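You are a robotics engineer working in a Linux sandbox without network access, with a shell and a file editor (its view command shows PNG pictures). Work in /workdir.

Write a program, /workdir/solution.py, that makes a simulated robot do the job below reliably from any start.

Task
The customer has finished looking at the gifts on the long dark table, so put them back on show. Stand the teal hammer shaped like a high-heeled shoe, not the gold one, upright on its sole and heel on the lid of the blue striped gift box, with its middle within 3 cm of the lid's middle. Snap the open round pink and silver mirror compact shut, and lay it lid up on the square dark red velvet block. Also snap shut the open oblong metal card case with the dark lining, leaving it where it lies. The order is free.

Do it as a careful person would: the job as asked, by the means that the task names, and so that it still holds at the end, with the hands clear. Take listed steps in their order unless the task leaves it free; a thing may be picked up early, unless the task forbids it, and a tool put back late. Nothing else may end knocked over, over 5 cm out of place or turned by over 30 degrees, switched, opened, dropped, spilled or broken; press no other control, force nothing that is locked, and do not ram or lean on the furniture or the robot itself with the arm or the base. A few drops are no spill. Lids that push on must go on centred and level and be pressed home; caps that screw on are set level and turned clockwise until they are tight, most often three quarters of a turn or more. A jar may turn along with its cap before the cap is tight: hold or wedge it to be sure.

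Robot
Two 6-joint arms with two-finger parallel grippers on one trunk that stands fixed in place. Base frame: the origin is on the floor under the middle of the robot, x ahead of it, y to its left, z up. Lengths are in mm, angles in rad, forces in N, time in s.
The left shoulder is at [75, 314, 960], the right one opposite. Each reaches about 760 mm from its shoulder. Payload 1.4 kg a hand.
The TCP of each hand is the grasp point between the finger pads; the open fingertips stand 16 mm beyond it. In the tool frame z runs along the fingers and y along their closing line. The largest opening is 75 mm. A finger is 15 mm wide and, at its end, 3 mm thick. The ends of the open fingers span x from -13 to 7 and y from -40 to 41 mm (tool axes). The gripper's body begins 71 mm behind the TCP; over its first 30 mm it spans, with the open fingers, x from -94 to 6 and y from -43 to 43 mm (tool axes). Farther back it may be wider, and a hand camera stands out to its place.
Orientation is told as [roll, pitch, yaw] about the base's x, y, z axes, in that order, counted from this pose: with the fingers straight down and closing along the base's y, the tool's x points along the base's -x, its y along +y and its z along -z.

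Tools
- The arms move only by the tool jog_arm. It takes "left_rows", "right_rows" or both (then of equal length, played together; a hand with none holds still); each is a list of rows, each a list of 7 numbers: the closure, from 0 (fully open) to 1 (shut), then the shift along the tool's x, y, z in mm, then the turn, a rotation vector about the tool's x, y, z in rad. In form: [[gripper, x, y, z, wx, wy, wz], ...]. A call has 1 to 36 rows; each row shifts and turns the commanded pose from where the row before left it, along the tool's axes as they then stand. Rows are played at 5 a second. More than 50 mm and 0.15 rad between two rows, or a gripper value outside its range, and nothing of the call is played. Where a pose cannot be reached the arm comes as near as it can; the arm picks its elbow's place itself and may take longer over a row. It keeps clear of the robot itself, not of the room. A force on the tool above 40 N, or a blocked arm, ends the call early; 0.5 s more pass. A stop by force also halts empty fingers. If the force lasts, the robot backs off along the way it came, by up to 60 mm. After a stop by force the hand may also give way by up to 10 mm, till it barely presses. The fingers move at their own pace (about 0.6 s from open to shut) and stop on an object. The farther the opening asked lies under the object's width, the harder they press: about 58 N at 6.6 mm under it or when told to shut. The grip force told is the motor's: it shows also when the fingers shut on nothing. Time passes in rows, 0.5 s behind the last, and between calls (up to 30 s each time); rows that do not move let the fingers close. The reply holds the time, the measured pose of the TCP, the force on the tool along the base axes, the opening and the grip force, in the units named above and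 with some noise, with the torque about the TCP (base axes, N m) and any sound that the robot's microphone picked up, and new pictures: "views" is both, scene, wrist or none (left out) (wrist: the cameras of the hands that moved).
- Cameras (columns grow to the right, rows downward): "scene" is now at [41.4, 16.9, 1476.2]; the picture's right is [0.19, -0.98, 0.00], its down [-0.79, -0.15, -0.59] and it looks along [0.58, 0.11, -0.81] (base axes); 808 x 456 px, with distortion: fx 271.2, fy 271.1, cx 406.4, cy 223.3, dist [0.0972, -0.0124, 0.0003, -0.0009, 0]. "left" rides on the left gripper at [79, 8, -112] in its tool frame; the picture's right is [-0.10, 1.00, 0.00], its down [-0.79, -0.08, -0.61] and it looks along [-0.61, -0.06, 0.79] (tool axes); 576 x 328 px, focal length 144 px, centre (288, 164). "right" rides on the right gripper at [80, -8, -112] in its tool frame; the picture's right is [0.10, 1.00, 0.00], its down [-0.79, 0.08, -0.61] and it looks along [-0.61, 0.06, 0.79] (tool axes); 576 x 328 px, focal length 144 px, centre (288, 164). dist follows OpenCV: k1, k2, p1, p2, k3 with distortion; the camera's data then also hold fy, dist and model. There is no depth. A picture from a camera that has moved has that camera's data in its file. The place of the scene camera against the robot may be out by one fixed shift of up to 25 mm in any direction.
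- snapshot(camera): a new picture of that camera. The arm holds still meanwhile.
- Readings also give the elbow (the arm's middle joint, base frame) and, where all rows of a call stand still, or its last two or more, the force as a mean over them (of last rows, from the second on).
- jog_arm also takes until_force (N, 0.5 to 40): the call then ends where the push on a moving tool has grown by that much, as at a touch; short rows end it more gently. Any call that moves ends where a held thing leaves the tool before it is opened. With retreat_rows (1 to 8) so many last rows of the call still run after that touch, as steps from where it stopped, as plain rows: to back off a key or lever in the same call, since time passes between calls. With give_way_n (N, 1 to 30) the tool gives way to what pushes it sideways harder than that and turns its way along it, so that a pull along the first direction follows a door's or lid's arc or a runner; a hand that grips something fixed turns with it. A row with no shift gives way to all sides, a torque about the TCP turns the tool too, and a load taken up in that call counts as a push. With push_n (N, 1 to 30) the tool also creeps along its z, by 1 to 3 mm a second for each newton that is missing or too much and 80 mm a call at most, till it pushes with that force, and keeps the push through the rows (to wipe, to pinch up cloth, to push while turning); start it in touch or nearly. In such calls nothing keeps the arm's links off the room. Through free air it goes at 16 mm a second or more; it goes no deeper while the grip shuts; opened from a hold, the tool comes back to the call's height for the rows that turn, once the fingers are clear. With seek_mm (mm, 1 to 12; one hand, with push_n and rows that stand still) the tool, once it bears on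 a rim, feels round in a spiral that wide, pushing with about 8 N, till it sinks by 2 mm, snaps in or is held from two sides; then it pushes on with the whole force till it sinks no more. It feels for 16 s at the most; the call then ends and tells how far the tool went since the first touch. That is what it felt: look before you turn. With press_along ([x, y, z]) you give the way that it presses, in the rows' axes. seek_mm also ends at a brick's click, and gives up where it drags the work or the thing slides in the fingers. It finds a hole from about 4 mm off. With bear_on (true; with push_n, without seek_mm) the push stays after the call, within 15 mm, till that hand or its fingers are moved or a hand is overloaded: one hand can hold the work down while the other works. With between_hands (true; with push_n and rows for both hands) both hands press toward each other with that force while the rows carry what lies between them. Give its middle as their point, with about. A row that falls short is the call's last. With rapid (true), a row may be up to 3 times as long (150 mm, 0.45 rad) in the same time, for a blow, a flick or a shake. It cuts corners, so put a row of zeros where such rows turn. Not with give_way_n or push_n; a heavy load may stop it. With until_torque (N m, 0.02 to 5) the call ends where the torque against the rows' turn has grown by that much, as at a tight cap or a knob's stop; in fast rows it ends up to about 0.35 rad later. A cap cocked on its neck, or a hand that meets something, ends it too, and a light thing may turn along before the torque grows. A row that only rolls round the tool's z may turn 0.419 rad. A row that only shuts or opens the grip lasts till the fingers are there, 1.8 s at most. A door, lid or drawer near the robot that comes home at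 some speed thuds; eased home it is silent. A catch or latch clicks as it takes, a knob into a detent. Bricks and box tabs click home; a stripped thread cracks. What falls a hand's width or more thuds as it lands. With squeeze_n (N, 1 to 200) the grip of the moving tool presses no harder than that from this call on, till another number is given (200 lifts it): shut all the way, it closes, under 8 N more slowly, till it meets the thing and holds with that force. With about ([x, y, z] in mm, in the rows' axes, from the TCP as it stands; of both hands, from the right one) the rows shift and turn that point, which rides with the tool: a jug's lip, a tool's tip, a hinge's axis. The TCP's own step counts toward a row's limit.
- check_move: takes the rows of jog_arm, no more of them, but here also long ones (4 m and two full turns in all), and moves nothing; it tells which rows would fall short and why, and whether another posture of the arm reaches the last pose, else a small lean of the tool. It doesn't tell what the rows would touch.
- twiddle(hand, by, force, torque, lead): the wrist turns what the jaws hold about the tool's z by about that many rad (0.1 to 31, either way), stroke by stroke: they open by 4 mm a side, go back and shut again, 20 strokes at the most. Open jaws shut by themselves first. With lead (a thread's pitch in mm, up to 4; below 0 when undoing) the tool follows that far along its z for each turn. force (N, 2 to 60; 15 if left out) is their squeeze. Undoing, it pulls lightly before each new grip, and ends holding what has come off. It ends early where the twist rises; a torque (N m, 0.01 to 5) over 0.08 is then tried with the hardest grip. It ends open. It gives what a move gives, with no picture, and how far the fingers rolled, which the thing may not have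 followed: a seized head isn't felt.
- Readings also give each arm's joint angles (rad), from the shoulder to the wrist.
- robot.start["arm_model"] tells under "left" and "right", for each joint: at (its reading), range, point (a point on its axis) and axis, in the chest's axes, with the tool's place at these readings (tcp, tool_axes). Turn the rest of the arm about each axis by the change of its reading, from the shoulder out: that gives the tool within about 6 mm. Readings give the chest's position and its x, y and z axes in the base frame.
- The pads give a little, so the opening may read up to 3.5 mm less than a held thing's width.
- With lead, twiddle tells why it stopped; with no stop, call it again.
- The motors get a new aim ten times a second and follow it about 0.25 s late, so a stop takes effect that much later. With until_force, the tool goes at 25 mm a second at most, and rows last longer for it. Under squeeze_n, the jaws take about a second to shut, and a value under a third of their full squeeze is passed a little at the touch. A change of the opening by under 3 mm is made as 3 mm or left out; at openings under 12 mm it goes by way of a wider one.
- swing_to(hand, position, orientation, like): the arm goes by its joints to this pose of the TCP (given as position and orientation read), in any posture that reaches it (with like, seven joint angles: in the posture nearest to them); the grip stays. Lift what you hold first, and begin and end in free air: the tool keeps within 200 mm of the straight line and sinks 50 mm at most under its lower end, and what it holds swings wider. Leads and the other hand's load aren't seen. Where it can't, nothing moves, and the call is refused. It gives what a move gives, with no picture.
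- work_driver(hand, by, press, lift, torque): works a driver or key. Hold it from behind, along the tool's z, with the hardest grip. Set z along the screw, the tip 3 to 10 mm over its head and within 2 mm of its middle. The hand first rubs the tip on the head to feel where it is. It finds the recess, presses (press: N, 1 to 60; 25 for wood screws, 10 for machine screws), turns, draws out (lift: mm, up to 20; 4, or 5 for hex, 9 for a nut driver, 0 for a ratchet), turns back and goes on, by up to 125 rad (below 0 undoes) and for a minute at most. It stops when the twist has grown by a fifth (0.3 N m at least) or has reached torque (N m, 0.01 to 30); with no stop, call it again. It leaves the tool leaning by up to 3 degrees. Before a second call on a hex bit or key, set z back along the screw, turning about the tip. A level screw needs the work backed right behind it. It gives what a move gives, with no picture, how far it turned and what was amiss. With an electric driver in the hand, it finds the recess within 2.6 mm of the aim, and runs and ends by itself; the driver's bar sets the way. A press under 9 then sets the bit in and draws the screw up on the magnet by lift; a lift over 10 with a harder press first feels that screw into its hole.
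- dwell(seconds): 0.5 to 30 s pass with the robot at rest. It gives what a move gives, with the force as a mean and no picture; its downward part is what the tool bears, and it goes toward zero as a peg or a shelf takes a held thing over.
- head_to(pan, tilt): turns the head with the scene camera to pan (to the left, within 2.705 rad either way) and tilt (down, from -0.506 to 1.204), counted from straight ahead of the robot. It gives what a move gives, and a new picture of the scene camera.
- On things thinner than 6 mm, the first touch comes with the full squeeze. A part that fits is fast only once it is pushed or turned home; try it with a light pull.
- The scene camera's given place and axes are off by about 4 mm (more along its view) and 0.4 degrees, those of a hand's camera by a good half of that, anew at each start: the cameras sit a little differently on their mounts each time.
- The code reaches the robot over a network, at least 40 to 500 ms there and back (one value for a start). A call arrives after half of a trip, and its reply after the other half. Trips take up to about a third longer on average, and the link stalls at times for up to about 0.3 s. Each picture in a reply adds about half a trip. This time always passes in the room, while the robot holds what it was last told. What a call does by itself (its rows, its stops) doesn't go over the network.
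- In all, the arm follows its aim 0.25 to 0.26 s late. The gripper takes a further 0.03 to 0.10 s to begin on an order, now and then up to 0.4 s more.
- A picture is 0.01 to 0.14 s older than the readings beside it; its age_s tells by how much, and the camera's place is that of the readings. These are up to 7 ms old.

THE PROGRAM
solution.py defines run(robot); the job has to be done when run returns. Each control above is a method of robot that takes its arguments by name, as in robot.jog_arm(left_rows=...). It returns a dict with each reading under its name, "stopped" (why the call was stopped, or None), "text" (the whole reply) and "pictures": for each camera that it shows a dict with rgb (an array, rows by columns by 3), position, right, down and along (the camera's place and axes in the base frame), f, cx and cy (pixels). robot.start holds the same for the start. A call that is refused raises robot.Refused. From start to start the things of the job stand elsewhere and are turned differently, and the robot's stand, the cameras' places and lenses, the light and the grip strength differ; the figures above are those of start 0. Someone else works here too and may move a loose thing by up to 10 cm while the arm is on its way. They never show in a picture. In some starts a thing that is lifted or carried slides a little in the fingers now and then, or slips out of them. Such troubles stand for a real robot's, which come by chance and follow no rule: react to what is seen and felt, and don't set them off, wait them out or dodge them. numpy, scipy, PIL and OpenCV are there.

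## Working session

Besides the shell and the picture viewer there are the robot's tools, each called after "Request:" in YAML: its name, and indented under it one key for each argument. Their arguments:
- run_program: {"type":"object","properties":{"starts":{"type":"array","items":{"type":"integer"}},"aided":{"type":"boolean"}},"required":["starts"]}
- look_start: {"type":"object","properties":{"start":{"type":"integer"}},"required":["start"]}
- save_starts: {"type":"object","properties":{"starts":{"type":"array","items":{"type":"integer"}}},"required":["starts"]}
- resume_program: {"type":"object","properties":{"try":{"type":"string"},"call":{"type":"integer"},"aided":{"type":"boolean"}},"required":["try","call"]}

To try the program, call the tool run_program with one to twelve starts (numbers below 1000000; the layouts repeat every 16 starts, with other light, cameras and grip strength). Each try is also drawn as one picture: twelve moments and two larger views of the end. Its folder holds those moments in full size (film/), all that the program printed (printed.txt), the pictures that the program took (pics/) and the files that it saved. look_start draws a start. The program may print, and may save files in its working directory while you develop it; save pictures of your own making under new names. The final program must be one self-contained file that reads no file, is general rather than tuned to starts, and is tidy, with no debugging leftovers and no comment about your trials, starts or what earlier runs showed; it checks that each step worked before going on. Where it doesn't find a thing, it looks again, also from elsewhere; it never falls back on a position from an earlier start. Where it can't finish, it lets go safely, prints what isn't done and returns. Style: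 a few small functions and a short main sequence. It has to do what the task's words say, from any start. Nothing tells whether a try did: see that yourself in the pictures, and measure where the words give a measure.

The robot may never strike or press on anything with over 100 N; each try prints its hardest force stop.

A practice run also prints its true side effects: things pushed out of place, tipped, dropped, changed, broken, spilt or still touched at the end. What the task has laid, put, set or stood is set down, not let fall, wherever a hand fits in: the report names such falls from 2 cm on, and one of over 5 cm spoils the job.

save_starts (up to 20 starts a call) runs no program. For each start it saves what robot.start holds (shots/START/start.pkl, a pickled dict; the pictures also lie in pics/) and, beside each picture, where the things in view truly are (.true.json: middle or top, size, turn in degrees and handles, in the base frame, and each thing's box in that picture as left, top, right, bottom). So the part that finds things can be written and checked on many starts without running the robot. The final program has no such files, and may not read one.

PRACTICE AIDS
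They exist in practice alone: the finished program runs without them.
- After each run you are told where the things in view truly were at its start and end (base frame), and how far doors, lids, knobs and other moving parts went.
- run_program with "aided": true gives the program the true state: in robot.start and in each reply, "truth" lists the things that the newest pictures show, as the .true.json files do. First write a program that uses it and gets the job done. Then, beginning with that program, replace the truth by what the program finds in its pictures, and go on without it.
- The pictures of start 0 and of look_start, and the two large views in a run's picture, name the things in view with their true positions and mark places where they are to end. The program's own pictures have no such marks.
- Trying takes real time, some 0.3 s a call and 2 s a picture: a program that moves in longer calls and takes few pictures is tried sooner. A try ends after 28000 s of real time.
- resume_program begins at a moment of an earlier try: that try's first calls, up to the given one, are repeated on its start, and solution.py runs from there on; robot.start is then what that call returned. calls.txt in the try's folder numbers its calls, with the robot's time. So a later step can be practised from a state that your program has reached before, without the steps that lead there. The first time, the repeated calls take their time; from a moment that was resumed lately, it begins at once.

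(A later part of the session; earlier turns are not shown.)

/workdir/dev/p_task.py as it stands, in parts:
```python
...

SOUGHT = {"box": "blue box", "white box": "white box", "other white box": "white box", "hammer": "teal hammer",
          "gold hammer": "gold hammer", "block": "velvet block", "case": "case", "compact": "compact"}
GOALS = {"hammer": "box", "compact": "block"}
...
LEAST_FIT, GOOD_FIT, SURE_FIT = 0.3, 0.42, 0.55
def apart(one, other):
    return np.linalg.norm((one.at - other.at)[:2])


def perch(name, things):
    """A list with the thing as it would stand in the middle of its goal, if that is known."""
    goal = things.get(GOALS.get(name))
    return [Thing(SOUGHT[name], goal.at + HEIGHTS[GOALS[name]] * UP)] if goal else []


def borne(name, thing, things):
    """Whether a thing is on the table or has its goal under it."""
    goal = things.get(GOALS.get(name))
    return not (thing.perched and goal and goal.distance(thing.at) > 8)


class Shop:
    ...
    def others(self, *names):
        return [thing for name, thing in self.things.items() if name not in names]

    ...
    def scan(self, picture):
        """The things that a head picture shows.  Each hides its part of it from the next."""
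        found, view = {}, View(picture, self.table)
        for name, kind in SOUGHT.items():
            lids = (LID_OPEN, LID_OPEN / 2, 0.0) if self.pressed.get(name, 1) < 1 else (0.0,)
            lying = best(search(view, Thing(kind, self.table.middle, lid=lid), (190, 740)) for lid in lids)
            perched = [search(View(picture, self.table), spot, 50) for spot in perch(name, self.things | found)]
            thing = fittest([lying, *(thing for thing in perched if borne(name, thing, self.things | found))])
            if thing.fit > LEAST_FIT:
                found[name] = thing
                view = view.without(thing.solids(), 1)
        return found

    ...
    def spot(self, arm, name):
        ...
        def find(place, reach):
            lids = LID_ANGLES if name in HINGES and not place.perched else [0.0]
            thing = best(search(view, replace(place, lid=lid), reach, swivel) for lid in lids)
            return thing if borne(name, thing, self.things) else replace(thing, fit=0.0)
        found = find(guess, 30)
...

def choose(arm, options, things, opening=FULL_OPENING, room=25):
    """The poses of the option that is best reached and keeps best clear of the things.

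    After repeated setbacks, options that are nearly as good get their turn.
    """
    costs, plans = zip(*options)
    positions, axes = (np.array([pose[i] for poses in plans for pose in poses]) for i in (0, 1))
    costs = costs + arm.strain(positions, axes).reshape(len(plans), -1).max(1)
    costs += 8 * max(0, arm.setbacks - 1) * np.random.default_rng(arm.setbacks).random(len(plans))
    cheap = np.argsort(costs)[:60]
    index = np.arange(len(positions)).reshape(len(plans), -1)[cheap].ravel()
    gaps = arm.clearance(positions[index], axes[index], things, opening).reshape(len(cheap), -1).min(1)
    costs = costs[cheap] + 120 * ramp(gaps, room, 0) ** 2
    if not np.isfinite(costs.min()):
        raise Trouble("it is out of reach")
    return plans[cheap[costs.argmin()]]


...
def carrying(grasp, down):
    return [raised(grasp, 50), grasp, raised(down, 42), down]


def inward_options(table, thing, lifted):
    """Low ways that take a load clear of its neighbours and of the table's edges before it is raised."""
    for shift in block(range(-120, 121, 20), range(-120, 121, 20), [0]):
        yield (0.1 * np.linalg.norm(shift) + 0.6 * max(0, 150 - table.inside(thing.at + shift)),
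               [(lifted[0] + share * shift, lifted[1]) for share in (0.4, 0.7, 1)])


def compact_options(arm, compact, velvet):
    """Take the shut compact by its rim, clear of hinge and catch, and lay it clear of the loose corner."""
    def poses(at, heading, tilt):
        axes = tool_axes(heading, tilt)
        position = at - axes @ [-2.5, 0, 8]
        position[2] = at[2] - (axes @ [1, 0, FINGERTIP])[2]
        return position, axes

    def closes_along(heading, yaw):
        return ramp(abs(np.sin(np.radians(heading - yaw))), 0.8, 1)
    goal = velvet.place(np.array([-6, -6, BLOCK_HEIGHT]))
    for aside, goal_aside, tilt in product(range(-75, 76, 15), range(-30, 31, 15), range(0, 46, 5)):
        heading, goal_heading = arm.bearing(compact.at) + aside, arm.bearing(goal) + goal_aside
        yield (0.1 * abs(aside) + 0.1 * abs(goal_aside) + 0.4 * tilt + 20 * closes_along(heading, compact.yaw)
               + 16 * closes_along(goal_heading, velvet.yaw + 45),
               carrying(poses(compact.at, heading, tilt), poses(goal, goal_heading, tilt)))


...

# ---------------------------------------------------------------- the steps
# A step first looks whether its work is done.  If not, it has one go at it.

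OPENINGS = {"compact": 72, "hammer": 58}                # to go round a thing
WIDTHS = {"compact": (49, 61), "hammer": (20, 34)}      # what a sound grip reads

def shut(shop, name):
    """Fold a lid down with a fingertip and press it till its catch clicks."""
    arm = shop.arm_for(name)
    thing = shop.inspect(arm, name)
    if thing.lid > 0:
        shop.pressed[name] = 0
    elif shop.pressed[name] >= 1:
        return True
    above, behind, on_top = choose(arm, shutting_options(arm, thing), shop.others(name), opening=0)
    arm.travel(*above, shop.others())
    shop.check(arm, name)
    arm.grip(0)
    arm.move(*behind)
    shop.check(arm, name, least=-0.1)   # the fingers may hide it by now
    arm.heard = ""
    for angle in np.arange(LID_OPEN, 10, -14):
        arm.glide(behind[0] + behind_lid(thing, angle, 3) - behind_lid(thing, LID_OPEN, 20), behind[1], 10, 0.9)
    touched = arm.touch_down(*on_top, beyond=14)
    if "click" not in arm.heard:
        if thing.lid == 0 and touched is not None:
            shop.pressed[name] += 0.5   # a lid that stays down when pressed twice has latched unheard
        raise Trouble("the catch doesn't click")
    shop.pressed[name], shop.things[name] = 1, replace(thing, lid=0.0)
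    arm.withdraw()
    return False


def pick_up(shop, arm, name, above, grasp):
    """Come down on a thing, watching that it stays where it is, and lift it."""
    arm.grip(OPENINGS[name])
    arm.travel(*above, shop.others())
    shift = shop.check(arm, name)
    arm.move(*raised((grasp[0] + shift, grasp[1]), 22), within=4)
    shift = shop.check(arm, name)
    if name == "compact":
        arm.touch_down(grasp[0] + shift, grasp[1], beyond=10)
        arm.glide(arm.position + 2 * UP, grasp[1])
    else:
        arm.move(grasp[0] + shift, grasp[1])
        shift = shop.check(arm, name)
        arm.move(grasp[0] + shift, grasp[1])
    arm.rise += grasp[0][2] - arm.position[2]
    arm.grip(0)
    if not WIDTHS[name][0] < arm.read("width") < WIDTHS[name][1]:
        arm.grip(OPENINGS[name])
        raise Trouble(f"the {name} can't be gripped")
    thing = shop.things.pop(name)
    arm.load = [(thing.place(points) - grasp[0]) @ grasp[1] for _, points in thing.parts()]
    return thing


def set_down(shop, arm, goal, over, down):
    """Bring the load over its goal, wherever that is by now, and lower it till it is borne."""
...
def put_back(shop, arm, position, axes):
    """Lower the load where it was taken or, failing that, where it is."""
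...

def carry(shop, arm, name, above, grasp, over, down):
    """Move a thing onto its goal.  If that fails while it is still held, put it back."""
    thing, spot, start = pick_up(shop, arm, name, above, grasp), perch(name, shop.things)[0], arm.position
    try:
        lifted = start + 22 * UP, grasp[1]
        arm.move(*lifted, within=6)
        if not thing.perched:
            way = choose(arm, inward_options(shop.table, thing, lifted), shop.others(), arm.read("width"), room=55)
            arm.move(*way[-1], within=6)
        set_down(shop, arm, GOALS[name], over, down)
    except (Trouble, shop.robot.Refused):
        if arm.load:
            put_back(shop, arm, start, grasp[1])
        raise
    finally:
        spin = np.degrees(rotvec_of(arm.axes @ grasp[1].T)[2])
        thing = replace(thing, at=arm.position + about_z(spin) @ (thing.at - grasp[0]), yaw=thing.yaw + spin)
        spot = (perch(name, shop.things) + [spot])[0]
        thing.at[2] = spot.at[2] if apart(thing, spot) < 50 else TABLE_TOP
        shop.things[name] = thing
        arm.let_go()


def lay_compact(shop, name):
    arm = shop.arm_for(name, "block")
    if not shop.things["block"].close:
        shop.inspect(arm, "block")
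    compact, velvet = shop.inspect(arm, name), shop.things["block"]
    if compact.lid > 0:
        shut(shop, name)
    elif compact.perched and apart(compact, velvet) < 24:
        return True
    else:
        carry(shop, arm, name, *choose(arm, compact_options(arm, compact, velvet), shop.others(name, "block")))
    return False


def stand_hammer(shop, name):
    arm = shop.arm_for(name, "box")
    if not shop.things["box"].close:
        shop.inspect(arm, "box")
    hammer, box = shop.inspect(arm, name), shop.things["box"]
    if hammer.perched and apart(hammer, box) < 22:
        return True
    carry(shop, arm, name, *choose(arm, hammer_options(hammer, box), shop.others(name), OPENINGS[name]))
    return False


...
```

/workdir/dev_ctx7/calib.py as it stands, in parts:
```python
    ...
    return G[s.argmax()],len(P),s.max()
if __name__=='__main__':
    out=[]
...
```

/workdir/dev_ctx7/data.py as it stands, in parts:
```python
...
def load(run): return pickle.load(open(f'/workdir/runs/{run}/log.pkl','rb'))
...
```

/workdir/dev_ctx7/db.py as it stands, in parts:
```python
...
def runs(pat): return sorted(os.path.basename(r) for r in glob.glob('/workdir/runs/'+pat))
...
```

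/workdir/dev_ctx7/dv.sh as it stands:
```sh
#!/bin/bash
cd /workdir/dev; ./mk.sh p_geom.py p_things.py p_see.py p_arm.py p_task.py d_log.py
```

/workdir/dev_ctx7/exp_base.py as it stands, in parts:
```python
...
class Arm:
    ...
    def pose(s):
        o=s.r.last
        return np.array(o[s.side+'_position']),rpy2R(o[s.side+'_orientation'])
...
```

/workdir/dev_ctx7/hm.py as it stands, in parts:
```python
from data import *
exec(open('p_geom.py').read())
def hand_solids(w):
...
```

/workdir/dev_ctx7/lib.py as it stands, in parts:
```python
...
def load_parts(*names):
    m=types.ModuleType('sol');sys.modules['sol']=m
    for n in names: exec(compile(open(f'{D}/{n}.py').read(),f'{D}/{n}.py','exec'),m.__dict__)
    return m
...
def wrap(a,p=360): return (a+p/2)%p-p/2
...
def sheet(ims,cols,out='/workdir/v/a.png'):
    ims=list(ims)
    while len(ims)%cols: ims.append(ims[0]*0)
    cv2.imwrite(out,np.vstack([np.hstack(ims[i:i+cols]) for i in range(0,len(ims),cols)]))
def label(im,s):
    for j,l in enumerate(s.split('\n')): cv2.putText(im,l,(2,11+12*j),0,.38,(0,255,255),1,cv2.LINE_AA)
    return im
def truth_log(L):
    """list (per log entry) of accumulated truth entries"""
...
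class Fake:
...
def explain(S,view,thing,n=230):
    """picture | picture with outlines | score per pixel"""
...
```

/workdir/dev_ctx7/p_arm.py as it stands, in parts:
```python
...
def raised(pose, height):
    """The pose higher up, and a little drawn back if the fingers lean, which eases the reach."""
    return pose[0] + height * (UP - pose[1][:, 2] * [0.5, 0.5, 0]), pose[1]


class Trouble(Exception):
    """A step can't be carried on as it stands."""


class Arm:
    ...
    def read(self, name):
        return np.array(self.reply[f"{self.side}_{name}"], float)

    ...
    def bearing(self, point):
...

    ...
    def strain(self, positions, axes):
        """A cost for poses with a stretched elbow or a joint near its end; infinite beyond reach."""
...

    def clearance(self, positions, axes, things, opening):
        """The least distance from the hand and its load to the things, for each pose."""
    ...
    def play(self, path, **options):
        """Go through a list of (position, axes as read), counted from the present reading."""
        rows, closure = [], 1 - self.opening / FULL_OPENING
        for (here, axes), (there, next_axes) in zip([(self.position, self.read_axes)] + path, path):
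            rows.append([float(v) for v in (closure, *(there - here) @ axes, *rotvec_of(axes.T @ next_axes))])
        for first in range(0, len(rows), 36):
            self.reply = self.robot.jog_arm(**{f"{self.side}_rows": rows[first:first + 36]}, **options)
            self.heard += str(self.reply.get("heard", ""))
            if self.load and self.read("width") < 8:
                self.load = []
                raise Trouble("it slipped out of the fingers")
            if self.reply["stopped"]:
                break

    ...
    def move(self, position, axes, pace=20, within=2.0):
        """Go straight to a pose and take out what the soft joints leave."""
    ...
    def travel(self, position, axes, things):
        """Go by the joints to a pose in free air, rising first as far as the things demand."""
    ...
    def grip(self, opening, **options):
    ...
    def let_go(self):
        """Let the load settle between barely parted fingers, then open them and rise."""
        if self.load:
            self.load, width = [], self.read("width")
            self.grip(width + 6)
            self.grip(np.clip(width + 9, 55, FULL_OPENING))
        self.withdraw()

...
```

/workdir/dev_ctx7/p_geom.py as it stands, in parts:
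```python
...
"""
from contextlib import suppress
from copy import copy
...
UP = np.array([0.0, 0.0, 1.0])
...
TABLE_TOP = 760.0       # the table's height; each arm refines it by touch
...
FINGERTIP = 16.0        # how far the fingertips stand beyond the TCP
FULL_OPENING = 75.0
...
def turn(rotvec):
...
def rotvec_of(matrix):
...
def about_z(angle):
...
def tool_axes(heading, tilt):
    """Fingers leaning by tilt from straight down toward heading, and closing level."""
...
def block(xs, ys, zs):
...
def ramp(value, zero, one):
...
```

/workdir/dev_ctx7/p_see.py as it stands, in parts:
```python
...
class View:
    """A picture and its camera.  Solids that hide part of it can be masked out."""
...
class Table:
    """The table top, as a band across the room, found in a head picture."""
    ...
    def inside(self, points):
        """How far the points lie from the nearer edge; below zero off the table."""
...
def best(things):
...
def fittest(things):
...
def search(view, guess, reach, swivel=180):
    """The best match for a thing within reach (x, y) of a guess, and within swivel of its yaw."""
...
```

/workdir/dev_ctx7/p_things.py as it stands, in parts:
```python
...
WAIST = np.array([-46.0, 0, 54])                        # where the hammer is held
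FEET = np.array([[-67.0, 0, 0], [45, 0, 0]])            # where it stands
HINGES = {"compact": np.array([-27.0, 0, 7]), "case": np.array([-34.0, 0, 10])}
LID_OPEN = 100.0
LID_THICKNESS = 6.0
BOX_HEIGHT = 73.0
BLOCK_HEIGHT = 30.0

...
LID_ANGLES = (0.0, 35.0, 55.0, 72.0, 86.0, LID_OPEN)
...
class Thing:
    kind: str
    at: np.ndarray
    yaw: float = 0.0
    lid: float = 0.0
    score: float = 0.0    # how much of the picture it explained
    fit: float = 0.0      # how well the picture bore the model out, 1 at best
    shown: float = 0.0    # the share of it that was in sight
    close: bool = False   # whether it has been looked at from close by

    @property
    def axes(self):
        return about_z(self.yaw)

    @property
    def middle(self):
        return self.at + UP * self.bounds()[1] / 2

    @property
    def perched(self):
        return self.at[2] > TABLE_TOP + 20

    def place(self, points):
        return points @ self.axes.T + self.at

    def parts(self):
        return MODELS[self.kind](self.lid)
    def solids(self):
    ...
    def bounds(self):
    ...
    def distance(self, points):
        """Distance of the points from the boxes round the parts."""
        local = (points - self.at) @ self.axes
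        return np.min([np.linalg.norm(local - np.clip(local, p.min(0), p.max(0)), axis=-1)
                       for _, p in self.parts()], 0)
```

```bash
cd /workdir/dev && python3 - <<'E'
import db;from lib import *
S=load_parts('p_geom','p_things')
n=dict(h=0,c=0)
for run in db.runs('0*'):
    try: L=load(run)
    except Exception: continue
    held={}
    for i,(nm,k,o) in enumerate(L):
        for s in('left','right'):
            if s+'_rows' not in k: continue
            w=o[s+'_width'];g=k[s+'_rows'][-1][0]
            if g>.9 and w>15 and s not in held: held[s]=(o['time'],np.array(o[s+'_position']),'c' if w>45 else 'h');n[held[s][2]]+=1
            elif s in held and g>.9 and w<8:
                t,p,kind=held.pop(s);TL=truth_log(L);e=[x for x in TL[min(i+8,len(L)-1)] if x['name']=='shoe hammer']
                print(run,kind,'after %.1f s'%(o['time']-t),'rise',(np.array(o[s+'_position'])-p).round(),'tilt',[x.get('tilt') for x in e])
            elif s in held and g<.9: held.pop(s)
print(n)
E
```

```text
008_start3 c after 2.3 s rise [-7.  1. 37.] tilt [0, 0]
008_start3 h after 8.0 s rise [  9.  -1. 147.] tilt [0, 0]
009_start4 h after 7.2 s rise [  6.   0. 132.] tilt [86, 0]
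009_start7 c after 3.5 s rise [-13.  -7.  32.] tilt [0, 0]
009_start7 h after 2.1 s rise [-1.  0. 38.] tilt [0, 0]
010_start10 h after 13.8 s rise [  51. -199.  136.] tilt [0, 0]
010_start3 h after 4.9 s rise [ 8. -1. 43.] tilt [0, 0]
011_start14 h after 5.2 s rise [-6. -1. 41.] tilt [0, 0]
012_start21 c after 3.2 s rise [-1. -1. 21.] tilt [0, 0]
012_start23 c after 5.1 s rise [75.  5. 40.] tilt [0, 0]
016_start36 c after 10.6 s rise [102.  41.  75.] tilt [0, 0]
017_start55 c after 4.7 s rise [65.  7. 39.] tilt [0, 0]
017_start61 c after 7.7 s rise [-18. -36.  77.] tilt [0, 0]
017_start61 c after 5.4 s rise [88.  5. 43.] tilt [0, 0]
020_start114 c after 9.4 s rise [90. 19. 88.] tilt [0, 0]
030_start432 h after 3.0 s rise [ 2.  2. 24.] tilt [0, 0]
030_start459 c after 3.1 s rise [-3. -1. 15.] tilt [0, 0]
{'h': 112, 'c': 98}
```

```bash
cd /workdir/dev && python3 - <<'E'
s=open('p_things.py').read()
s=s.replace('''    close: bool = False   # whether it has been looked at from close by

    @property
    def axes(self):
        return about_z(self.yaw)
''','''    close: bool = False   # whether it has been looked at from close by
    fallen: int = 0       # 1 or -1 if it lies on its right or left side

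    @property
    def axes(self):
        return about_z(self.yaw) @ turn([self.fallen * np.pi / 2, 0, 0])

    @property
    def origin(self):
        return self.at + abs(self.fallen) * (LYING_HEIGHT * UP - SHOE_HEIGHT / 2 * self.axes[:, 2])
''')
s=s.replace("return points @ self.axes.T + self.at","return points @ self.axes.T + self.origin")
s=s.replace("local = (points - self.at) @ self.axes\n        return np.min","local = (points - self.origin) @ self.axes\n        return np.min")
s=s.replace("BOX_HEIGHT = 73.0\n","SHOE_HEIGHT = 76.0\nLYING_HEIGHT = 18.0     # of the middle of a shoe that lies on its side\nBOX_HEIGHT = 73.0\n")
open('p_things.py','w').write(s)
E
cat > f2.py <<'E'
# f2.py : fallen and upright models on the pictures of the toppled hammer
from lib import *
import json,glob
S=load_parts('p_geom','p_things','p_see','p_arm','p_task')
def pic(p):
    J=json.load(open(p[:-4]+'.json'));J['rgb']=cv2.imread(p)[...,::-1].copy();return J
ims=[]
for run,at,P in (('031_start515',(621,143),('198_scene','199_scene','200_scene')),('031_start518',(439,247),None)):
    D=f'../runs/{run}/pics/';sc=sorted(glob.glob(D+'*scene.png'));tab=S.Table(S.View(pic(sc[1])))
    for p in sc[2:5]:
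        v=S.View(pic(p),tab);R=[S.search(v,S.Thing('teal hammer',tab.middle,fallen=f),(190,740)) for f in(0,1,-1)]
        print(p[-25:],*['| %s yaw %.0f %d %.2f'%((r.at[:2]-at).round(),wrap(r.yaw),r.score,r.fit) for r in R])
        r=S.best(R);ims.append(label(explain(S,v,r,200),'%d %.2f'%(r.fallen,r.fit)))
sheet(ims,2)
E
python3 f2.py
```

```text
art515/pics/198_scene.png | [ -32. -651.] yaw 120 2031 0.25 | [ 3. -3.] yaw -4 2470 0.43 | [  -3. -672.] yaw 90 1178 0.14
art515/pics/199_scene.png | [-160. -221.] yaw -4 922 0.16 | [-5. -6.] yaw -4 2468 0.43 | [-8. 15.] yaw 30 623 0.11
art515/pics/200_scene.png | [-145. -222.] yaw 2 903 0.16 | [11. -2.] yaw -4 2730 0.48 | [ 10. 465.] yaw -180 0 0.00
art518/pics/223_scene.png | [  91. -719.] yaw -180 421 0.05 | [14. 16.] yaw -168 1901 0.33 | [27. -5.] yaw -138 486 0.08
art518/pics/224_scene.png | [  16. -141.] yaw -2 201 0.04 | [11. 17.] yaw -169 1815 0.32 | [26. -2.] yaw -137 540 0.09
art518/pics/225_scene.png | [  94. -721.] yaw -180 537 0.06 | [16. 13.] yaw -168 1753 0.30 | [-34. 347.] yaw 30 674 0.14
```

View /workdir/v/a.png

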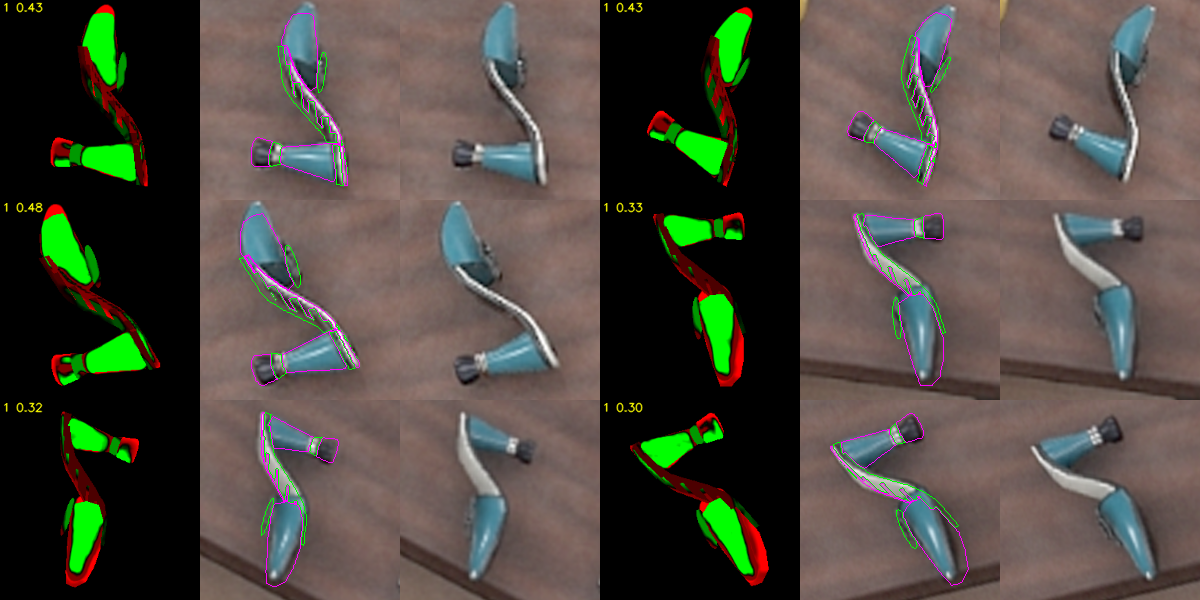

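```bash
cd /workdir/dev && python3 - <<'E'
def sub(f,pairs):
    s=open(f).read()
    for a,b in pairs:
        assert s.count(a)==1,(f,a,s.count(a))
        s=s.replace(a,b)
    open(f,'w').write(s)
sub('p_geom.py',[("from contextlib import suppress","from contextlib import contextmanager, suppress")])
sub('p_things.py',[("FEET = np.array(","""HOLDS = [([-14, 0, 32], 45), ([-67, 0, 34], 90), ([45, 0, 13], 0)]   # shank, heel and toe, and how each runs
FEET = np.array("""),
("""    def place(self, points):
""","""    def states(self):
        \"\"\"The ways in which the thing may be found at its place.\"\"\"
        if self.kind == "teal hammer":
            return [replace(self, fallen=side) for side in (0, 1, -1)]
        return [replace(self, lid=lid) for lid in (LID_ANGLES if self.kind in HINGES and not self.perched else [0.0])]

    def place(self, points):
""")])
sub('p_arm.py',[("""class Trouble(""","""def moved(pose, before, after):
    \"\"\"Where a hand gets to that takes a thing from one place to another.\"\"\"
    spin = after.axes @ before.axes.T
    return after.origin + spin @ (pose[0] - before.origin), spin @ pose[1]


class Trouble("""),
("""self.read("width") < 8:""","""self.read("width") < 1.5:"""),
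("""            self.grip(np.clip(width + 9, 55, FULL_OPENING))
""","""            self.grip(min(width + 27, 63))
            if abs(self.axes[2, 1]) > 0.4:      # one finger lies under the thing
                self.move(self.position - 45 * self.axes[:, 2], self.axes, pace=8, within=8)
""")])
s=open('p_task.py').read()
def between(a,b): return s[s.index(a):s.index(b)]
sub('p_task.py',[
(between("            lids = (LID_OPEN, LID_OPEN / 2","            if thing.fit > LEAST_FIT:\n                found[name]"),
'''            guesses = Thing(kind, self.table.middle).states()
            if name in HINGES:
                guesses = guesses[:1] if self.pressed[name] >= 1 else [guesses[i] for i in (0, 2, -1)]
            lying = best(search(view, guess, (190, 740)) for guess in guesses)
            perched = [search(View(picture, self.table), guess, 50)
                       for spot in perch(name, self.things | found) for guess in spot.states()]
            thing = fittest([lying, *(thing for thing in perched if borne(name, thing, self.things | found))])
'''),
('''            lids = LID_ANGLES if name in HINGES and not place.perched else [0.0]
            thing = best(search(view, replace(place, lid=lid), reach, swivel) for lid in lids)
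''','''            thing = best(search(view, state, reach, swivel) for state in place.states())
'''),
("def choose(arm, options, things, opening=FULL_OPENING, room=25):","def choose(arm, options, things, opening=FULL_OPENING, room=25, most=1000):"),
("    if not np.isfinite(costs.min()):","    if costs.min() > most:"),
(between("def compact_options","# ---------------------------------------------------------------- the steps"),
'''def low_grasp(at, axes):
    """The pose with the pads round a place and the fingertips down on its level."""
    position = at - axes @ [-2.5, 0, 8]
    position[2] = at[2] - (block([-5, 1], [0], [FINGERTIP]) @ axes[2]).min()
    return position, axes


def compact_options(arm, compact, velvet):
    """Take the shut compact by its rim, clear of hinge and catch, and lay it clear of the loose corner."""
    def closes_along(heading, yaw):
        return ramp(abs(np.sin(np.radians(heading - yaw))), 0.8, 1)
    goal = velvet.place(np.array([-6, -6, BLOCK_HEIGHT]))
    for aside, goal_aside, tilt in product(range(-75, 76, 15), range(-30, 31, 15), range(0, 46, 5)):
        heading, goal_heading = arm.bearing(compact.at) + aside, arm.bearing(goal) + goal_aside
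        yield (0.1 * abs(aside) + 0.1 * abs(goal_aside) + 0.4 * tilt + 20 * closes_along(heading, compact.yaw)
               + 16 * closes_along(goal_heading, velvet.yaw + 45),
               carrying(low_grasp(compact.at, tool_axes(heading, tilt)), low_grasp(goal, tool_axes(goal_heading, tilt))))


def fallen_grasps(hammer, holds, tilts):
    """Grasps across parts of the fallen hammer, with the hand leaning along them."""
    for (point, run), tilt, roll in product(holds, tilts, (0, 180)):
        axes = tool_axes(hammer.yaw + hammer.fallen * run, tilt) @ about_z(roll)
        yield 0.3 * abs(tilt - 30), low_grasp(np.r_[hammer.place(point)[:2], hammer.at[2]], axes)


def hammer_options(hammer, box):
    """Take the hammer by its waist, or its shank if it has fallen, and stand it with heel and sole well on the lid."""
    if hammer.fallen:
        grasps = list(fallen_grasps(hammer, HOLDS[:1], range(15, 46, 5)))
    else:
        grasps = [(0.5 * abs(tilt - 36), (hammer.place(WAIST), tool_axes(hammer.yaw + side, tilt)))
                  for side, tilt in product((0, 180), range(0, 66, 6)) if side == 0 or tilt < 20]
    for across in range(0, 360, 5):
        placed = replace(hammer, yaw=box.yaw + across, fallen=0)
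        placed.at = box.at + placed.axes @ [4, 0, BOX_HEIGHT]
        margin = (box.bounds()[1] - abs((placed.place(FEET) - box.at) @ box.axes))[:, :2].min()
        for cost, grasp in grasps if margin > 8 else []:
            yield cost + 0.1 * max(0, 26 - margin) ** 2, carrying(grasp, moved(grasp, hammer, placed))


def turning_options(arm, table, hammer, grasp):
    """Lay the fallen hammer near the arm with its shank aslant, from where the wrist can set it upright."""
    for shift, spin in product(block(range(-160, 161, 40), range(-160, 161, 40), [0]), range(-100, 101, 20)):
        laid = replace(hammer, at=np.r_[(hammer.at + shift)[:2], TABLE_TOP], yaw=hammer.yaw + spin)
        slant = abs((laid.yaw + laid.fallen * HOLDS[0][1] - arm.bearing(laid.at) + 180) % 360 - 180)
        yield (0.5 * abs(slant - 80) + 0.2 * max(0, np.linalg.norm(laid.at - arm.pivots[0]) - 460)
               + 0.8 * max(0, 95 - table.inside(laid.at)) + 0.03 * np.linalg.norm(shift), [moved(grasp, hammer, laid)])


'''),
(between("OPENINGS = {","def shut("),
'''OPENINGS = {"compact": 72, "hammer": 58, "fallen": 46}                      # to go round a thing
WIDTHS = {"compact": (49, 61), "hammer": (20, 34), "fallen": (1.5, 34)}     # what a sound grip reads


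'''),
('''    arm.grip(OPENINGS[name])
    arm.travel(*above''','''    hold = "fallen" if shop.things[name].fallen else name
    arm.grip(OPENINGS[hold])
    arm.travel(*above'''),
('    if name == "compact":\n        arm.touch_down','    if hold != "hammer":\n        arm.touch_down'),
('''    if not WIDTHS[name][0] < arm.read("width") < WIDTHS[name][1]:
        arm.grip(OPENINGS[name])''','''    if not WIDTHS[hold][0] < arm.read("width") < WIDTHS[hold][1]:
        arm.grip(OPENINGS[hold])'''),
(between("def carry(","def lay_compact"),
'''@contextmanager
def holding(shop, arm, name, above, grasp):
    """Have a thing in the hand, just lifted, and let go at the end.  If something fails, it is put back."""
    thing, spot, start = pick_up(shop, arm, name, above, grasp), perch(name, shop.things)[0], arm.position
    try:
        arm.move(start + 22 * UP, grasp[1], within=6)
        yield thing, (start + 22 * UP, grasp[1])
    except (Trouble, shop.robot.Refused):
        if arm.load:
            put_back(shop, arm, start, grasp[1])
        raise
    finally:
        spin = arm.axes @ grasp[1].T
        (x, _, _), (y, _, _), (_, side, _) = spin @ thing.axes
        thing = replace(thing, at=arm.position + spin @ (thing.at - grasp[0]), yaw=np.degrees(np.arctan2(y, x)),
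                        fallen=round(side))
        spot = (perch(name, shop.things) + [spot])[0]
        thing.at[2] = spot.at[2] if apart(thing, spot) < 50 else TABLE_TOP
        shop.things[name] = thing
        arm.let_go()


def carry(shop, arm, name, above, grasp, over, down):
    """Move a thing onto its goal."""
    with holding(shop, arm, name, above, grasp) as (thing, lifted):
        if not thing.perched:
            way = choose(arm, inward_options(shop.table, thing, lifted), shop.others(), arm.read("width"), room=55)
            arm.move(*way[-1], within=6)
        set_down(shop, arm, GOALS[name], over, down)


def turn_round(shop, arm, name):
    """Lay the fallen hammer where it is better to get at."""
    grasps = fallen_grasps(shop.things[name], HOLDS, range(-45, 46, 5))
    options = [(cost, [raised(grasp, 50), grasp]) for cost, grasp in grasps]
    above, grasp = choose(arm, options, shop.others(name), OPENINGS["fallen"])
    with holding(shop, arm, name, above, grasp) as (hammer, _):
        put_back(shop, arm, *choose(arm, turning_options(arm, shop.table, hammer, grasp), shop.others(), room=55)[0])


'''),
('''    if hammer.perched and apart(hammer, box) < 22:
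        return True
    carry(shop, arm, name, *choose(arm, hammer_options(hammer, box), shop.others(name), OPENINGS[name]))
    return False
''','''    if hammer.perched and not hammer.fallen and apart(hammer, box) < 22:
        return True
    try:
        plan = choose(arm, hammer_options(hammer, box), shop.others(name), OPENINGS[name],
                      most=90 if hammer.fallen else 1000)
    except Trouble:
        if not hammer.fallen:
            raise
        turn_round(shop, arm, name)
    else:
        carry(shop, arm, name, *plan)
    return False
''')])
E
cat > f3.py <<'E'
# f3.py : plans for a fallen hammer over many poses
from lib import *
from multiprocessing import Pool
S=load_parts('p_geom','p_things','p_see','p_arm','p_task')
L=load('030_start459');A={s:S.Arm(Fake(L[0][2]),s) for s in('left','right')}
lay=[((540,202),(522,503),(505,572),(601,-16)),((612,80),(572,263),(577,450),(593,-186)),((640,-66),(686,121),(605,304),(714,-361)),((660,80),(688,261),(625,450),(639,-123)),((640,162),(586,410),(605,532),(670,-131)),((627,80),(457,230),(592,450),(648,-266)),((540,220),(435,381),(505,590),(409,28)),((678,80),(541,379),(643,450),(687,-290)),((723,80),(573,205),(688,450),(698,-154))]
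def one(seed):
    rng=np.random.default_rng(seed);b,h,g,v=lay[seed%len(lay)];P=lambda p:np.array([*p,760.])
    box=S.Thing('blue box',P(b),-90);others=[box,S.Thing('case',P(b)-[160,0,0],-90),S.Thing('gold hammer',P(g)),S.Thing('velvet block',P(v))]
    tab=S.Table.__new__(S.Table);tab.axes=np.eye(3);tab.near,tab.far=g[0]-170,g[0]+190;tab.middle=P((g[0]+10,0))
    while 1:
        s=rng.random();t=S.Thing('teal hammer',P(np.array(h)*s+np.array(b)*(1-s)+rng.normal(0,50,2)),rng.choice([rng.normal(-20,30),rng.uniform(-180,180)]),fallen=rng.choice([1,-1]))
        pts=np.vstack(t.solids())
        if min(o.distance(pts).min() for o in others)>1 and tab.inside(t.at)>40: break
    log=[]
    for k in range(4):
        arm=min(A.values(),key=lambda a:max(np.linalg.norm(x.at-a.pivots[0]) for x in(t,box)));arm.load=[]
        desc='(%d %d y%d s%d %s)'%(*t.at[:2],wrap(t.yaw),t.fallen,arm.side[0])
        try: S.choose(arm,S.hammer_options(t,box),others,46,most=90);return k,log+[desc]
        except S.Trouble: pass
        try: above,grasp=S.choose(arm,[(c,[S.raised(x,50),x]) for c,x in S.fallen_grasps(t,S.HOLDS,range(-45,46,5))],others,46)
        except S.Trouble: return -1,log+[desc]
        gap=arm.clearance(grasp[0][None],grasp[1][None],others,46)[0]
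        arm.load=[(t.place(p)-grasp[0])@grasp[1] for _,p in t.parts()]
        p,R=S.choose(arm,S.turning_options(arm,tab,t,grasp),others,room=55)[0];spin=R@grasp[1].T
        t=S.replace(t,at=p+spin@(t.at-grasp[0]),yaw=t.yaw+np.degrees(S.rotvec_of(spin)[2]));pts=np.vstack(t.solids())
        log.append(desc+' gap %d -> clear %d in %d'%(gap,min(o.distance(pts).min() for o in others),tab.inside(t.at)))
    return 9,log
if __name__=='__main__':
    with Pool(2) as p: R=p.map(one,range(int(sys.argv[1])),4)
    print(np.unique([r[0] for r in R],return_counts=True))
    for i,(k,l) in enumerate(R):
        if k in(-1,9,3) or any(int(x.split('clear ')[1].split()[0])<20 or int(x.split('gap ')[1].split()[0])<8 for x in l if 'clear' in x): print(i,lay[i%len(lay)][0],k,*l[:3])
E
time python3 f3.py 108
```

```text
(array([-1,  0,  1,  2,  3,  9]), array([ 5, 34, 39, 11,  1, 18]))
1 (612, 80) 1 (607 249 y91 s-1 l) gap 4 -> clear 55 in 80 (487 289 y111 s-1 l)
2 (640, -66) 9 (693 96 y-69 s1 l) gap 60 -> clear 42 in 98 (533 96 y-129 s1 r) gap 23 -> clear 57 in 98 (533 96 y-149 s1 r) gap 46 -> clear 57 in 98
3 (660, 80) 9 (711 338 y-28 s-1 l) gap 43 -> clear 48 in 96 (551 338 y-28 s-1 l) gap 60 -> clear 48 in 96 (551 338 y-28 s-1 l) gap 60 -> clear 48 in 96
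6 (540, 220) 3 (543 343 y-176 s-1 l) gap 23 -> clear 62 in 128 (463 423 y163 s-1 l) gap 60 -> clear 43 in 128 (463 423 y143 s-1 l) gap 25 -> clear 51 in 88
7 (678, 80) 9 (607 253 y-46 s-1 l) gap 27 -> clear 55 in 94 (567 333 y-26 s-1 l) gap 60 -> clear 55 in 94 (567 333 y-26 s-1 l) gap 60 -> clear 55 in 94
11 (640, -66) -1 (713 19 y-35 s-1 l)
20 (640, -66) -1 (713 56 y-10 s1 l)
29 (640, -66) 9 (573 120 y123 s1 r) gap 0 -> clear 30 in 98 (533 120 y83 s1 r) gap 57 -> clear 30 in 98 (533 120 y83 s1 r) gap 57 -> clear 30 in 98
30 (660, 80) 9 (690 275 y-9 s-1 l) gap 41 -> clear 50 in 115 (570 315 y-29 s-1 l) gap 60 -> clear 50 in 115 (570 315 y-29 s-1 l) gap 60 -> clear 50 in 115
35 (723, 80) 9 (596 219 y-63 s-1 l) gap 37 -> clear 66 in 78 (596 299 y-43 s-1 l) gap 60 -> clear 66 in 78 (596 299 y-43 s-1 l) gap 60 -> clear 66 in 78
38 (640, -66) -1 (738 85 y-81 s1 l)
47 (640, -66) -1 (709 129 y-38 s-1 l)
49 (640, 162) 9 (516 351 y-77 s-1 l) gap 60 -> clear 72 in 121 (556 391 y-17 s-1 l) gap 60 -> clear 72 in 121 (556 391 y-17 s-1 l) gap 60 -> clear 72 in 121
56 (640, -66) -1 (689 159 y6 s1 l)
71 (723, 80) 9 (569 261 y161 s-1 l) gap 60 -> clear 58 in 51 (569 261 y141 s-1 l) gap 60 -> clear 78 in 91 (609 301 y161 s-1 l) gap 57 -> clear 78 in 91
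79 (678, 80) 9 (640 192 y-165 s-1 l) gap 23 -> clear 42 in 87 (560 272 y154 s-1 l) gap 60 -> clear 41 in 87 (560 272 y134 s-1 l) gap 59 -> clear 41 in 87
80 (723, 80) 9 (591 143 y-55 s1 l) gap 50 -> clear 53 in 73 (591 263 y-95 s1 l) gap 60 -> clear 53 in 73 (591 263 y-95 s1 l) gap 60 -> clear 53 in 73
82 (612, 80) 9 (623 317 y-32 s-1 l) gap 56 -> clear 56 in 96 (503 317 y-32 s-1 l) gap 60 -> clear 56 in 96 (503 317 y-32 s-1 l) gap 60 -> clear 56 in 96
85 (640, 162) 1 (597 422 y-82 s1 l) gap 0 -> clear 58 in 82 (517 342 y-122 s1 l)
87 (540, 220) 9 (473 336 y26 s1 l) gap 25 -> clear 49 in 138 (473 416 y46 s1 l) gap 60 -> clear 49 in 138 (473 416 y46 s1 l) gap 60 -> clear 49 in 138
88 (678, 80) 9 (566 415 y-23 s-1 l) gap 24 -> clear 59 in 93 (566 335 y-23 s-1 l) gap 60 -> clear 59 in 93 (566 335 y-23 s-1 l) gap 60 -> clear 59 in 93
90 (540, 202) 9 (587 445 y-132 s-1 l) gap 41 -> clear 45 in 132 (467 405 y147 s-1 l) gap 60 -> clear 45 in 132 (467 405 y147 s-1 l) gap 60 -> clear 45 in 132
92 (640, -66) 9 (677 127 y-67 s-1 l) gap 60 -> clear 46 in 82 (517 167 y-47 s-1 r) gap 60 -> clear 100 in 82 (517 167 y-7 s-1 r) gap 43 -> clear 100 in 82
98 (723, 80) 9 (624 212 y-60 s-1 l) gap 20 -> clear 53 in 106 (624 292 y-40 s-1 l) gap 60 -> clear 53 in 106 (624 292 y-40 s-1 l) gap 60 -> clear 53 in 106
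101 (640, -66) 9 (581 140 y2 s-1 r) gap 15 -> clear 49 in 106 (541 140 y-37 s-1 r) gap 60 -> clear 49 in 106 (541 140 y-37 s-1 r) gap 60 -> clear 49 in 106
107 (723, 80) 9 (680 231 y-95 s-1 l) gap 60 -> clear 65 in 82 (600 311 y-35 s-1 l) gap 60 -> clear 65 in 82 (600 311 y-35 s-1 l) gap 60 -> clear 65 in 82
real	0m45.824s
user	1m28.680s
sys	0m0.572s
```

```bash
cd /workdir/dev && cat > f4.py <<'E'
from lib import *
from multiprocessing import Pool
S=load_parts('p_geom','p_things','p_see','p_arm','p_task')
L=load('030_start459');a=S.Arm(Fake(L[0][2]),'left')
box=S.Thing('blue box',np.array([660,80,760.]),-90)
def one(k):
    side,slant,r=k;t=S.Thing('teal hammer',np.array([75+r,314,760.]),slant-45*side,fallen=side)
    costs,plans=zip(*S.hammer_options(t,box));P,A=(np.array([p[i] for q in plans for p in q]) for i in(0,1))
    return (costs+a.strain(P,A).reshape(len(plans),-1).max(1)).min()
SL=range(-180,180,15);RS=(400,440,480,520,560,620)
if __name__=='__main__':
  with Pool(2) as p:
    for side in(1,-1):
        print('side',side,' '.join('%4d'%s for s in SL))
        for r in RS: print('   %d'%r,' '.join('%4.0f'%c if np.isfinite(c) else '   .' for c in p.map(one,[(side,s,r) for s in SL])))
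E
time python3 f4.py
```

```text
side 1 -180 -165 -150 -135 -120 -105  -90  -75  -60  -45  -30  -15    0   15   30   45   60   75   90  105  120  135  150  165
   400    .    .    .   64   20    5    0    0    1    .    .    .    .    .    .    .    8    0    0    2    5   19   59    .
   440    .    .    .    .    .   47    8    0    3    .    .    .    .    .    .    .   12    0    0    6   42    .    .    .
   480    .    .    .    .    .    .   97    7    5    .    .    .    .    .    .    .   15    0   10   77    .    .    .    .
   520    .    .    .    .    .    .    .    .    9    .    .    .    .    .    .    .   18    6    .    .    .    .    .    .
   560    .    .    .    .    .    .    .    .   35    .    .    .    .    .    .    .   23  118    .    .    .    .    .    .
   620    .    .    .    .    .    .    .    .    .    .    .    .    .    .    .    .  112    .    .    .    .    .    .    .
side -1 -180 -165 -150 -135 -120 -105  -90  -75  -60  -45  -30  -15    0   15   30   45   60   75   90  105  120  135  150  165
   400    .    .   74   27    6    3    0    0    2   15   15   15   15   15   15   15    6    0    0    4   14   50    .    .
   440    .    .    .    .   62   10    1    0    4   15   15   15   15   15   15   15    9    0    5   25    .    .    .    .
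   480    .    .    .    .    .   38   14    0    7   15   15   15   15   15   15   15   12    2   43   85    .    .    .    .
   520    .    .    .    .    .    .  122   14   10   15   15   15   15   15   15   15   15   56    .    .    .    .    .    .
   560    .    .    .    .    .    .    .    .   16   15   15   15   15   15   15   16   30    .    .    .    .    .    .    .
   620    .    .    .    .    .    .    .    .    .   33   17   16   16   17   20    .    .    .    .    .    .    .    .    .
real	0m33.274s
user	1m4.744s
sys	0m0.943s
```

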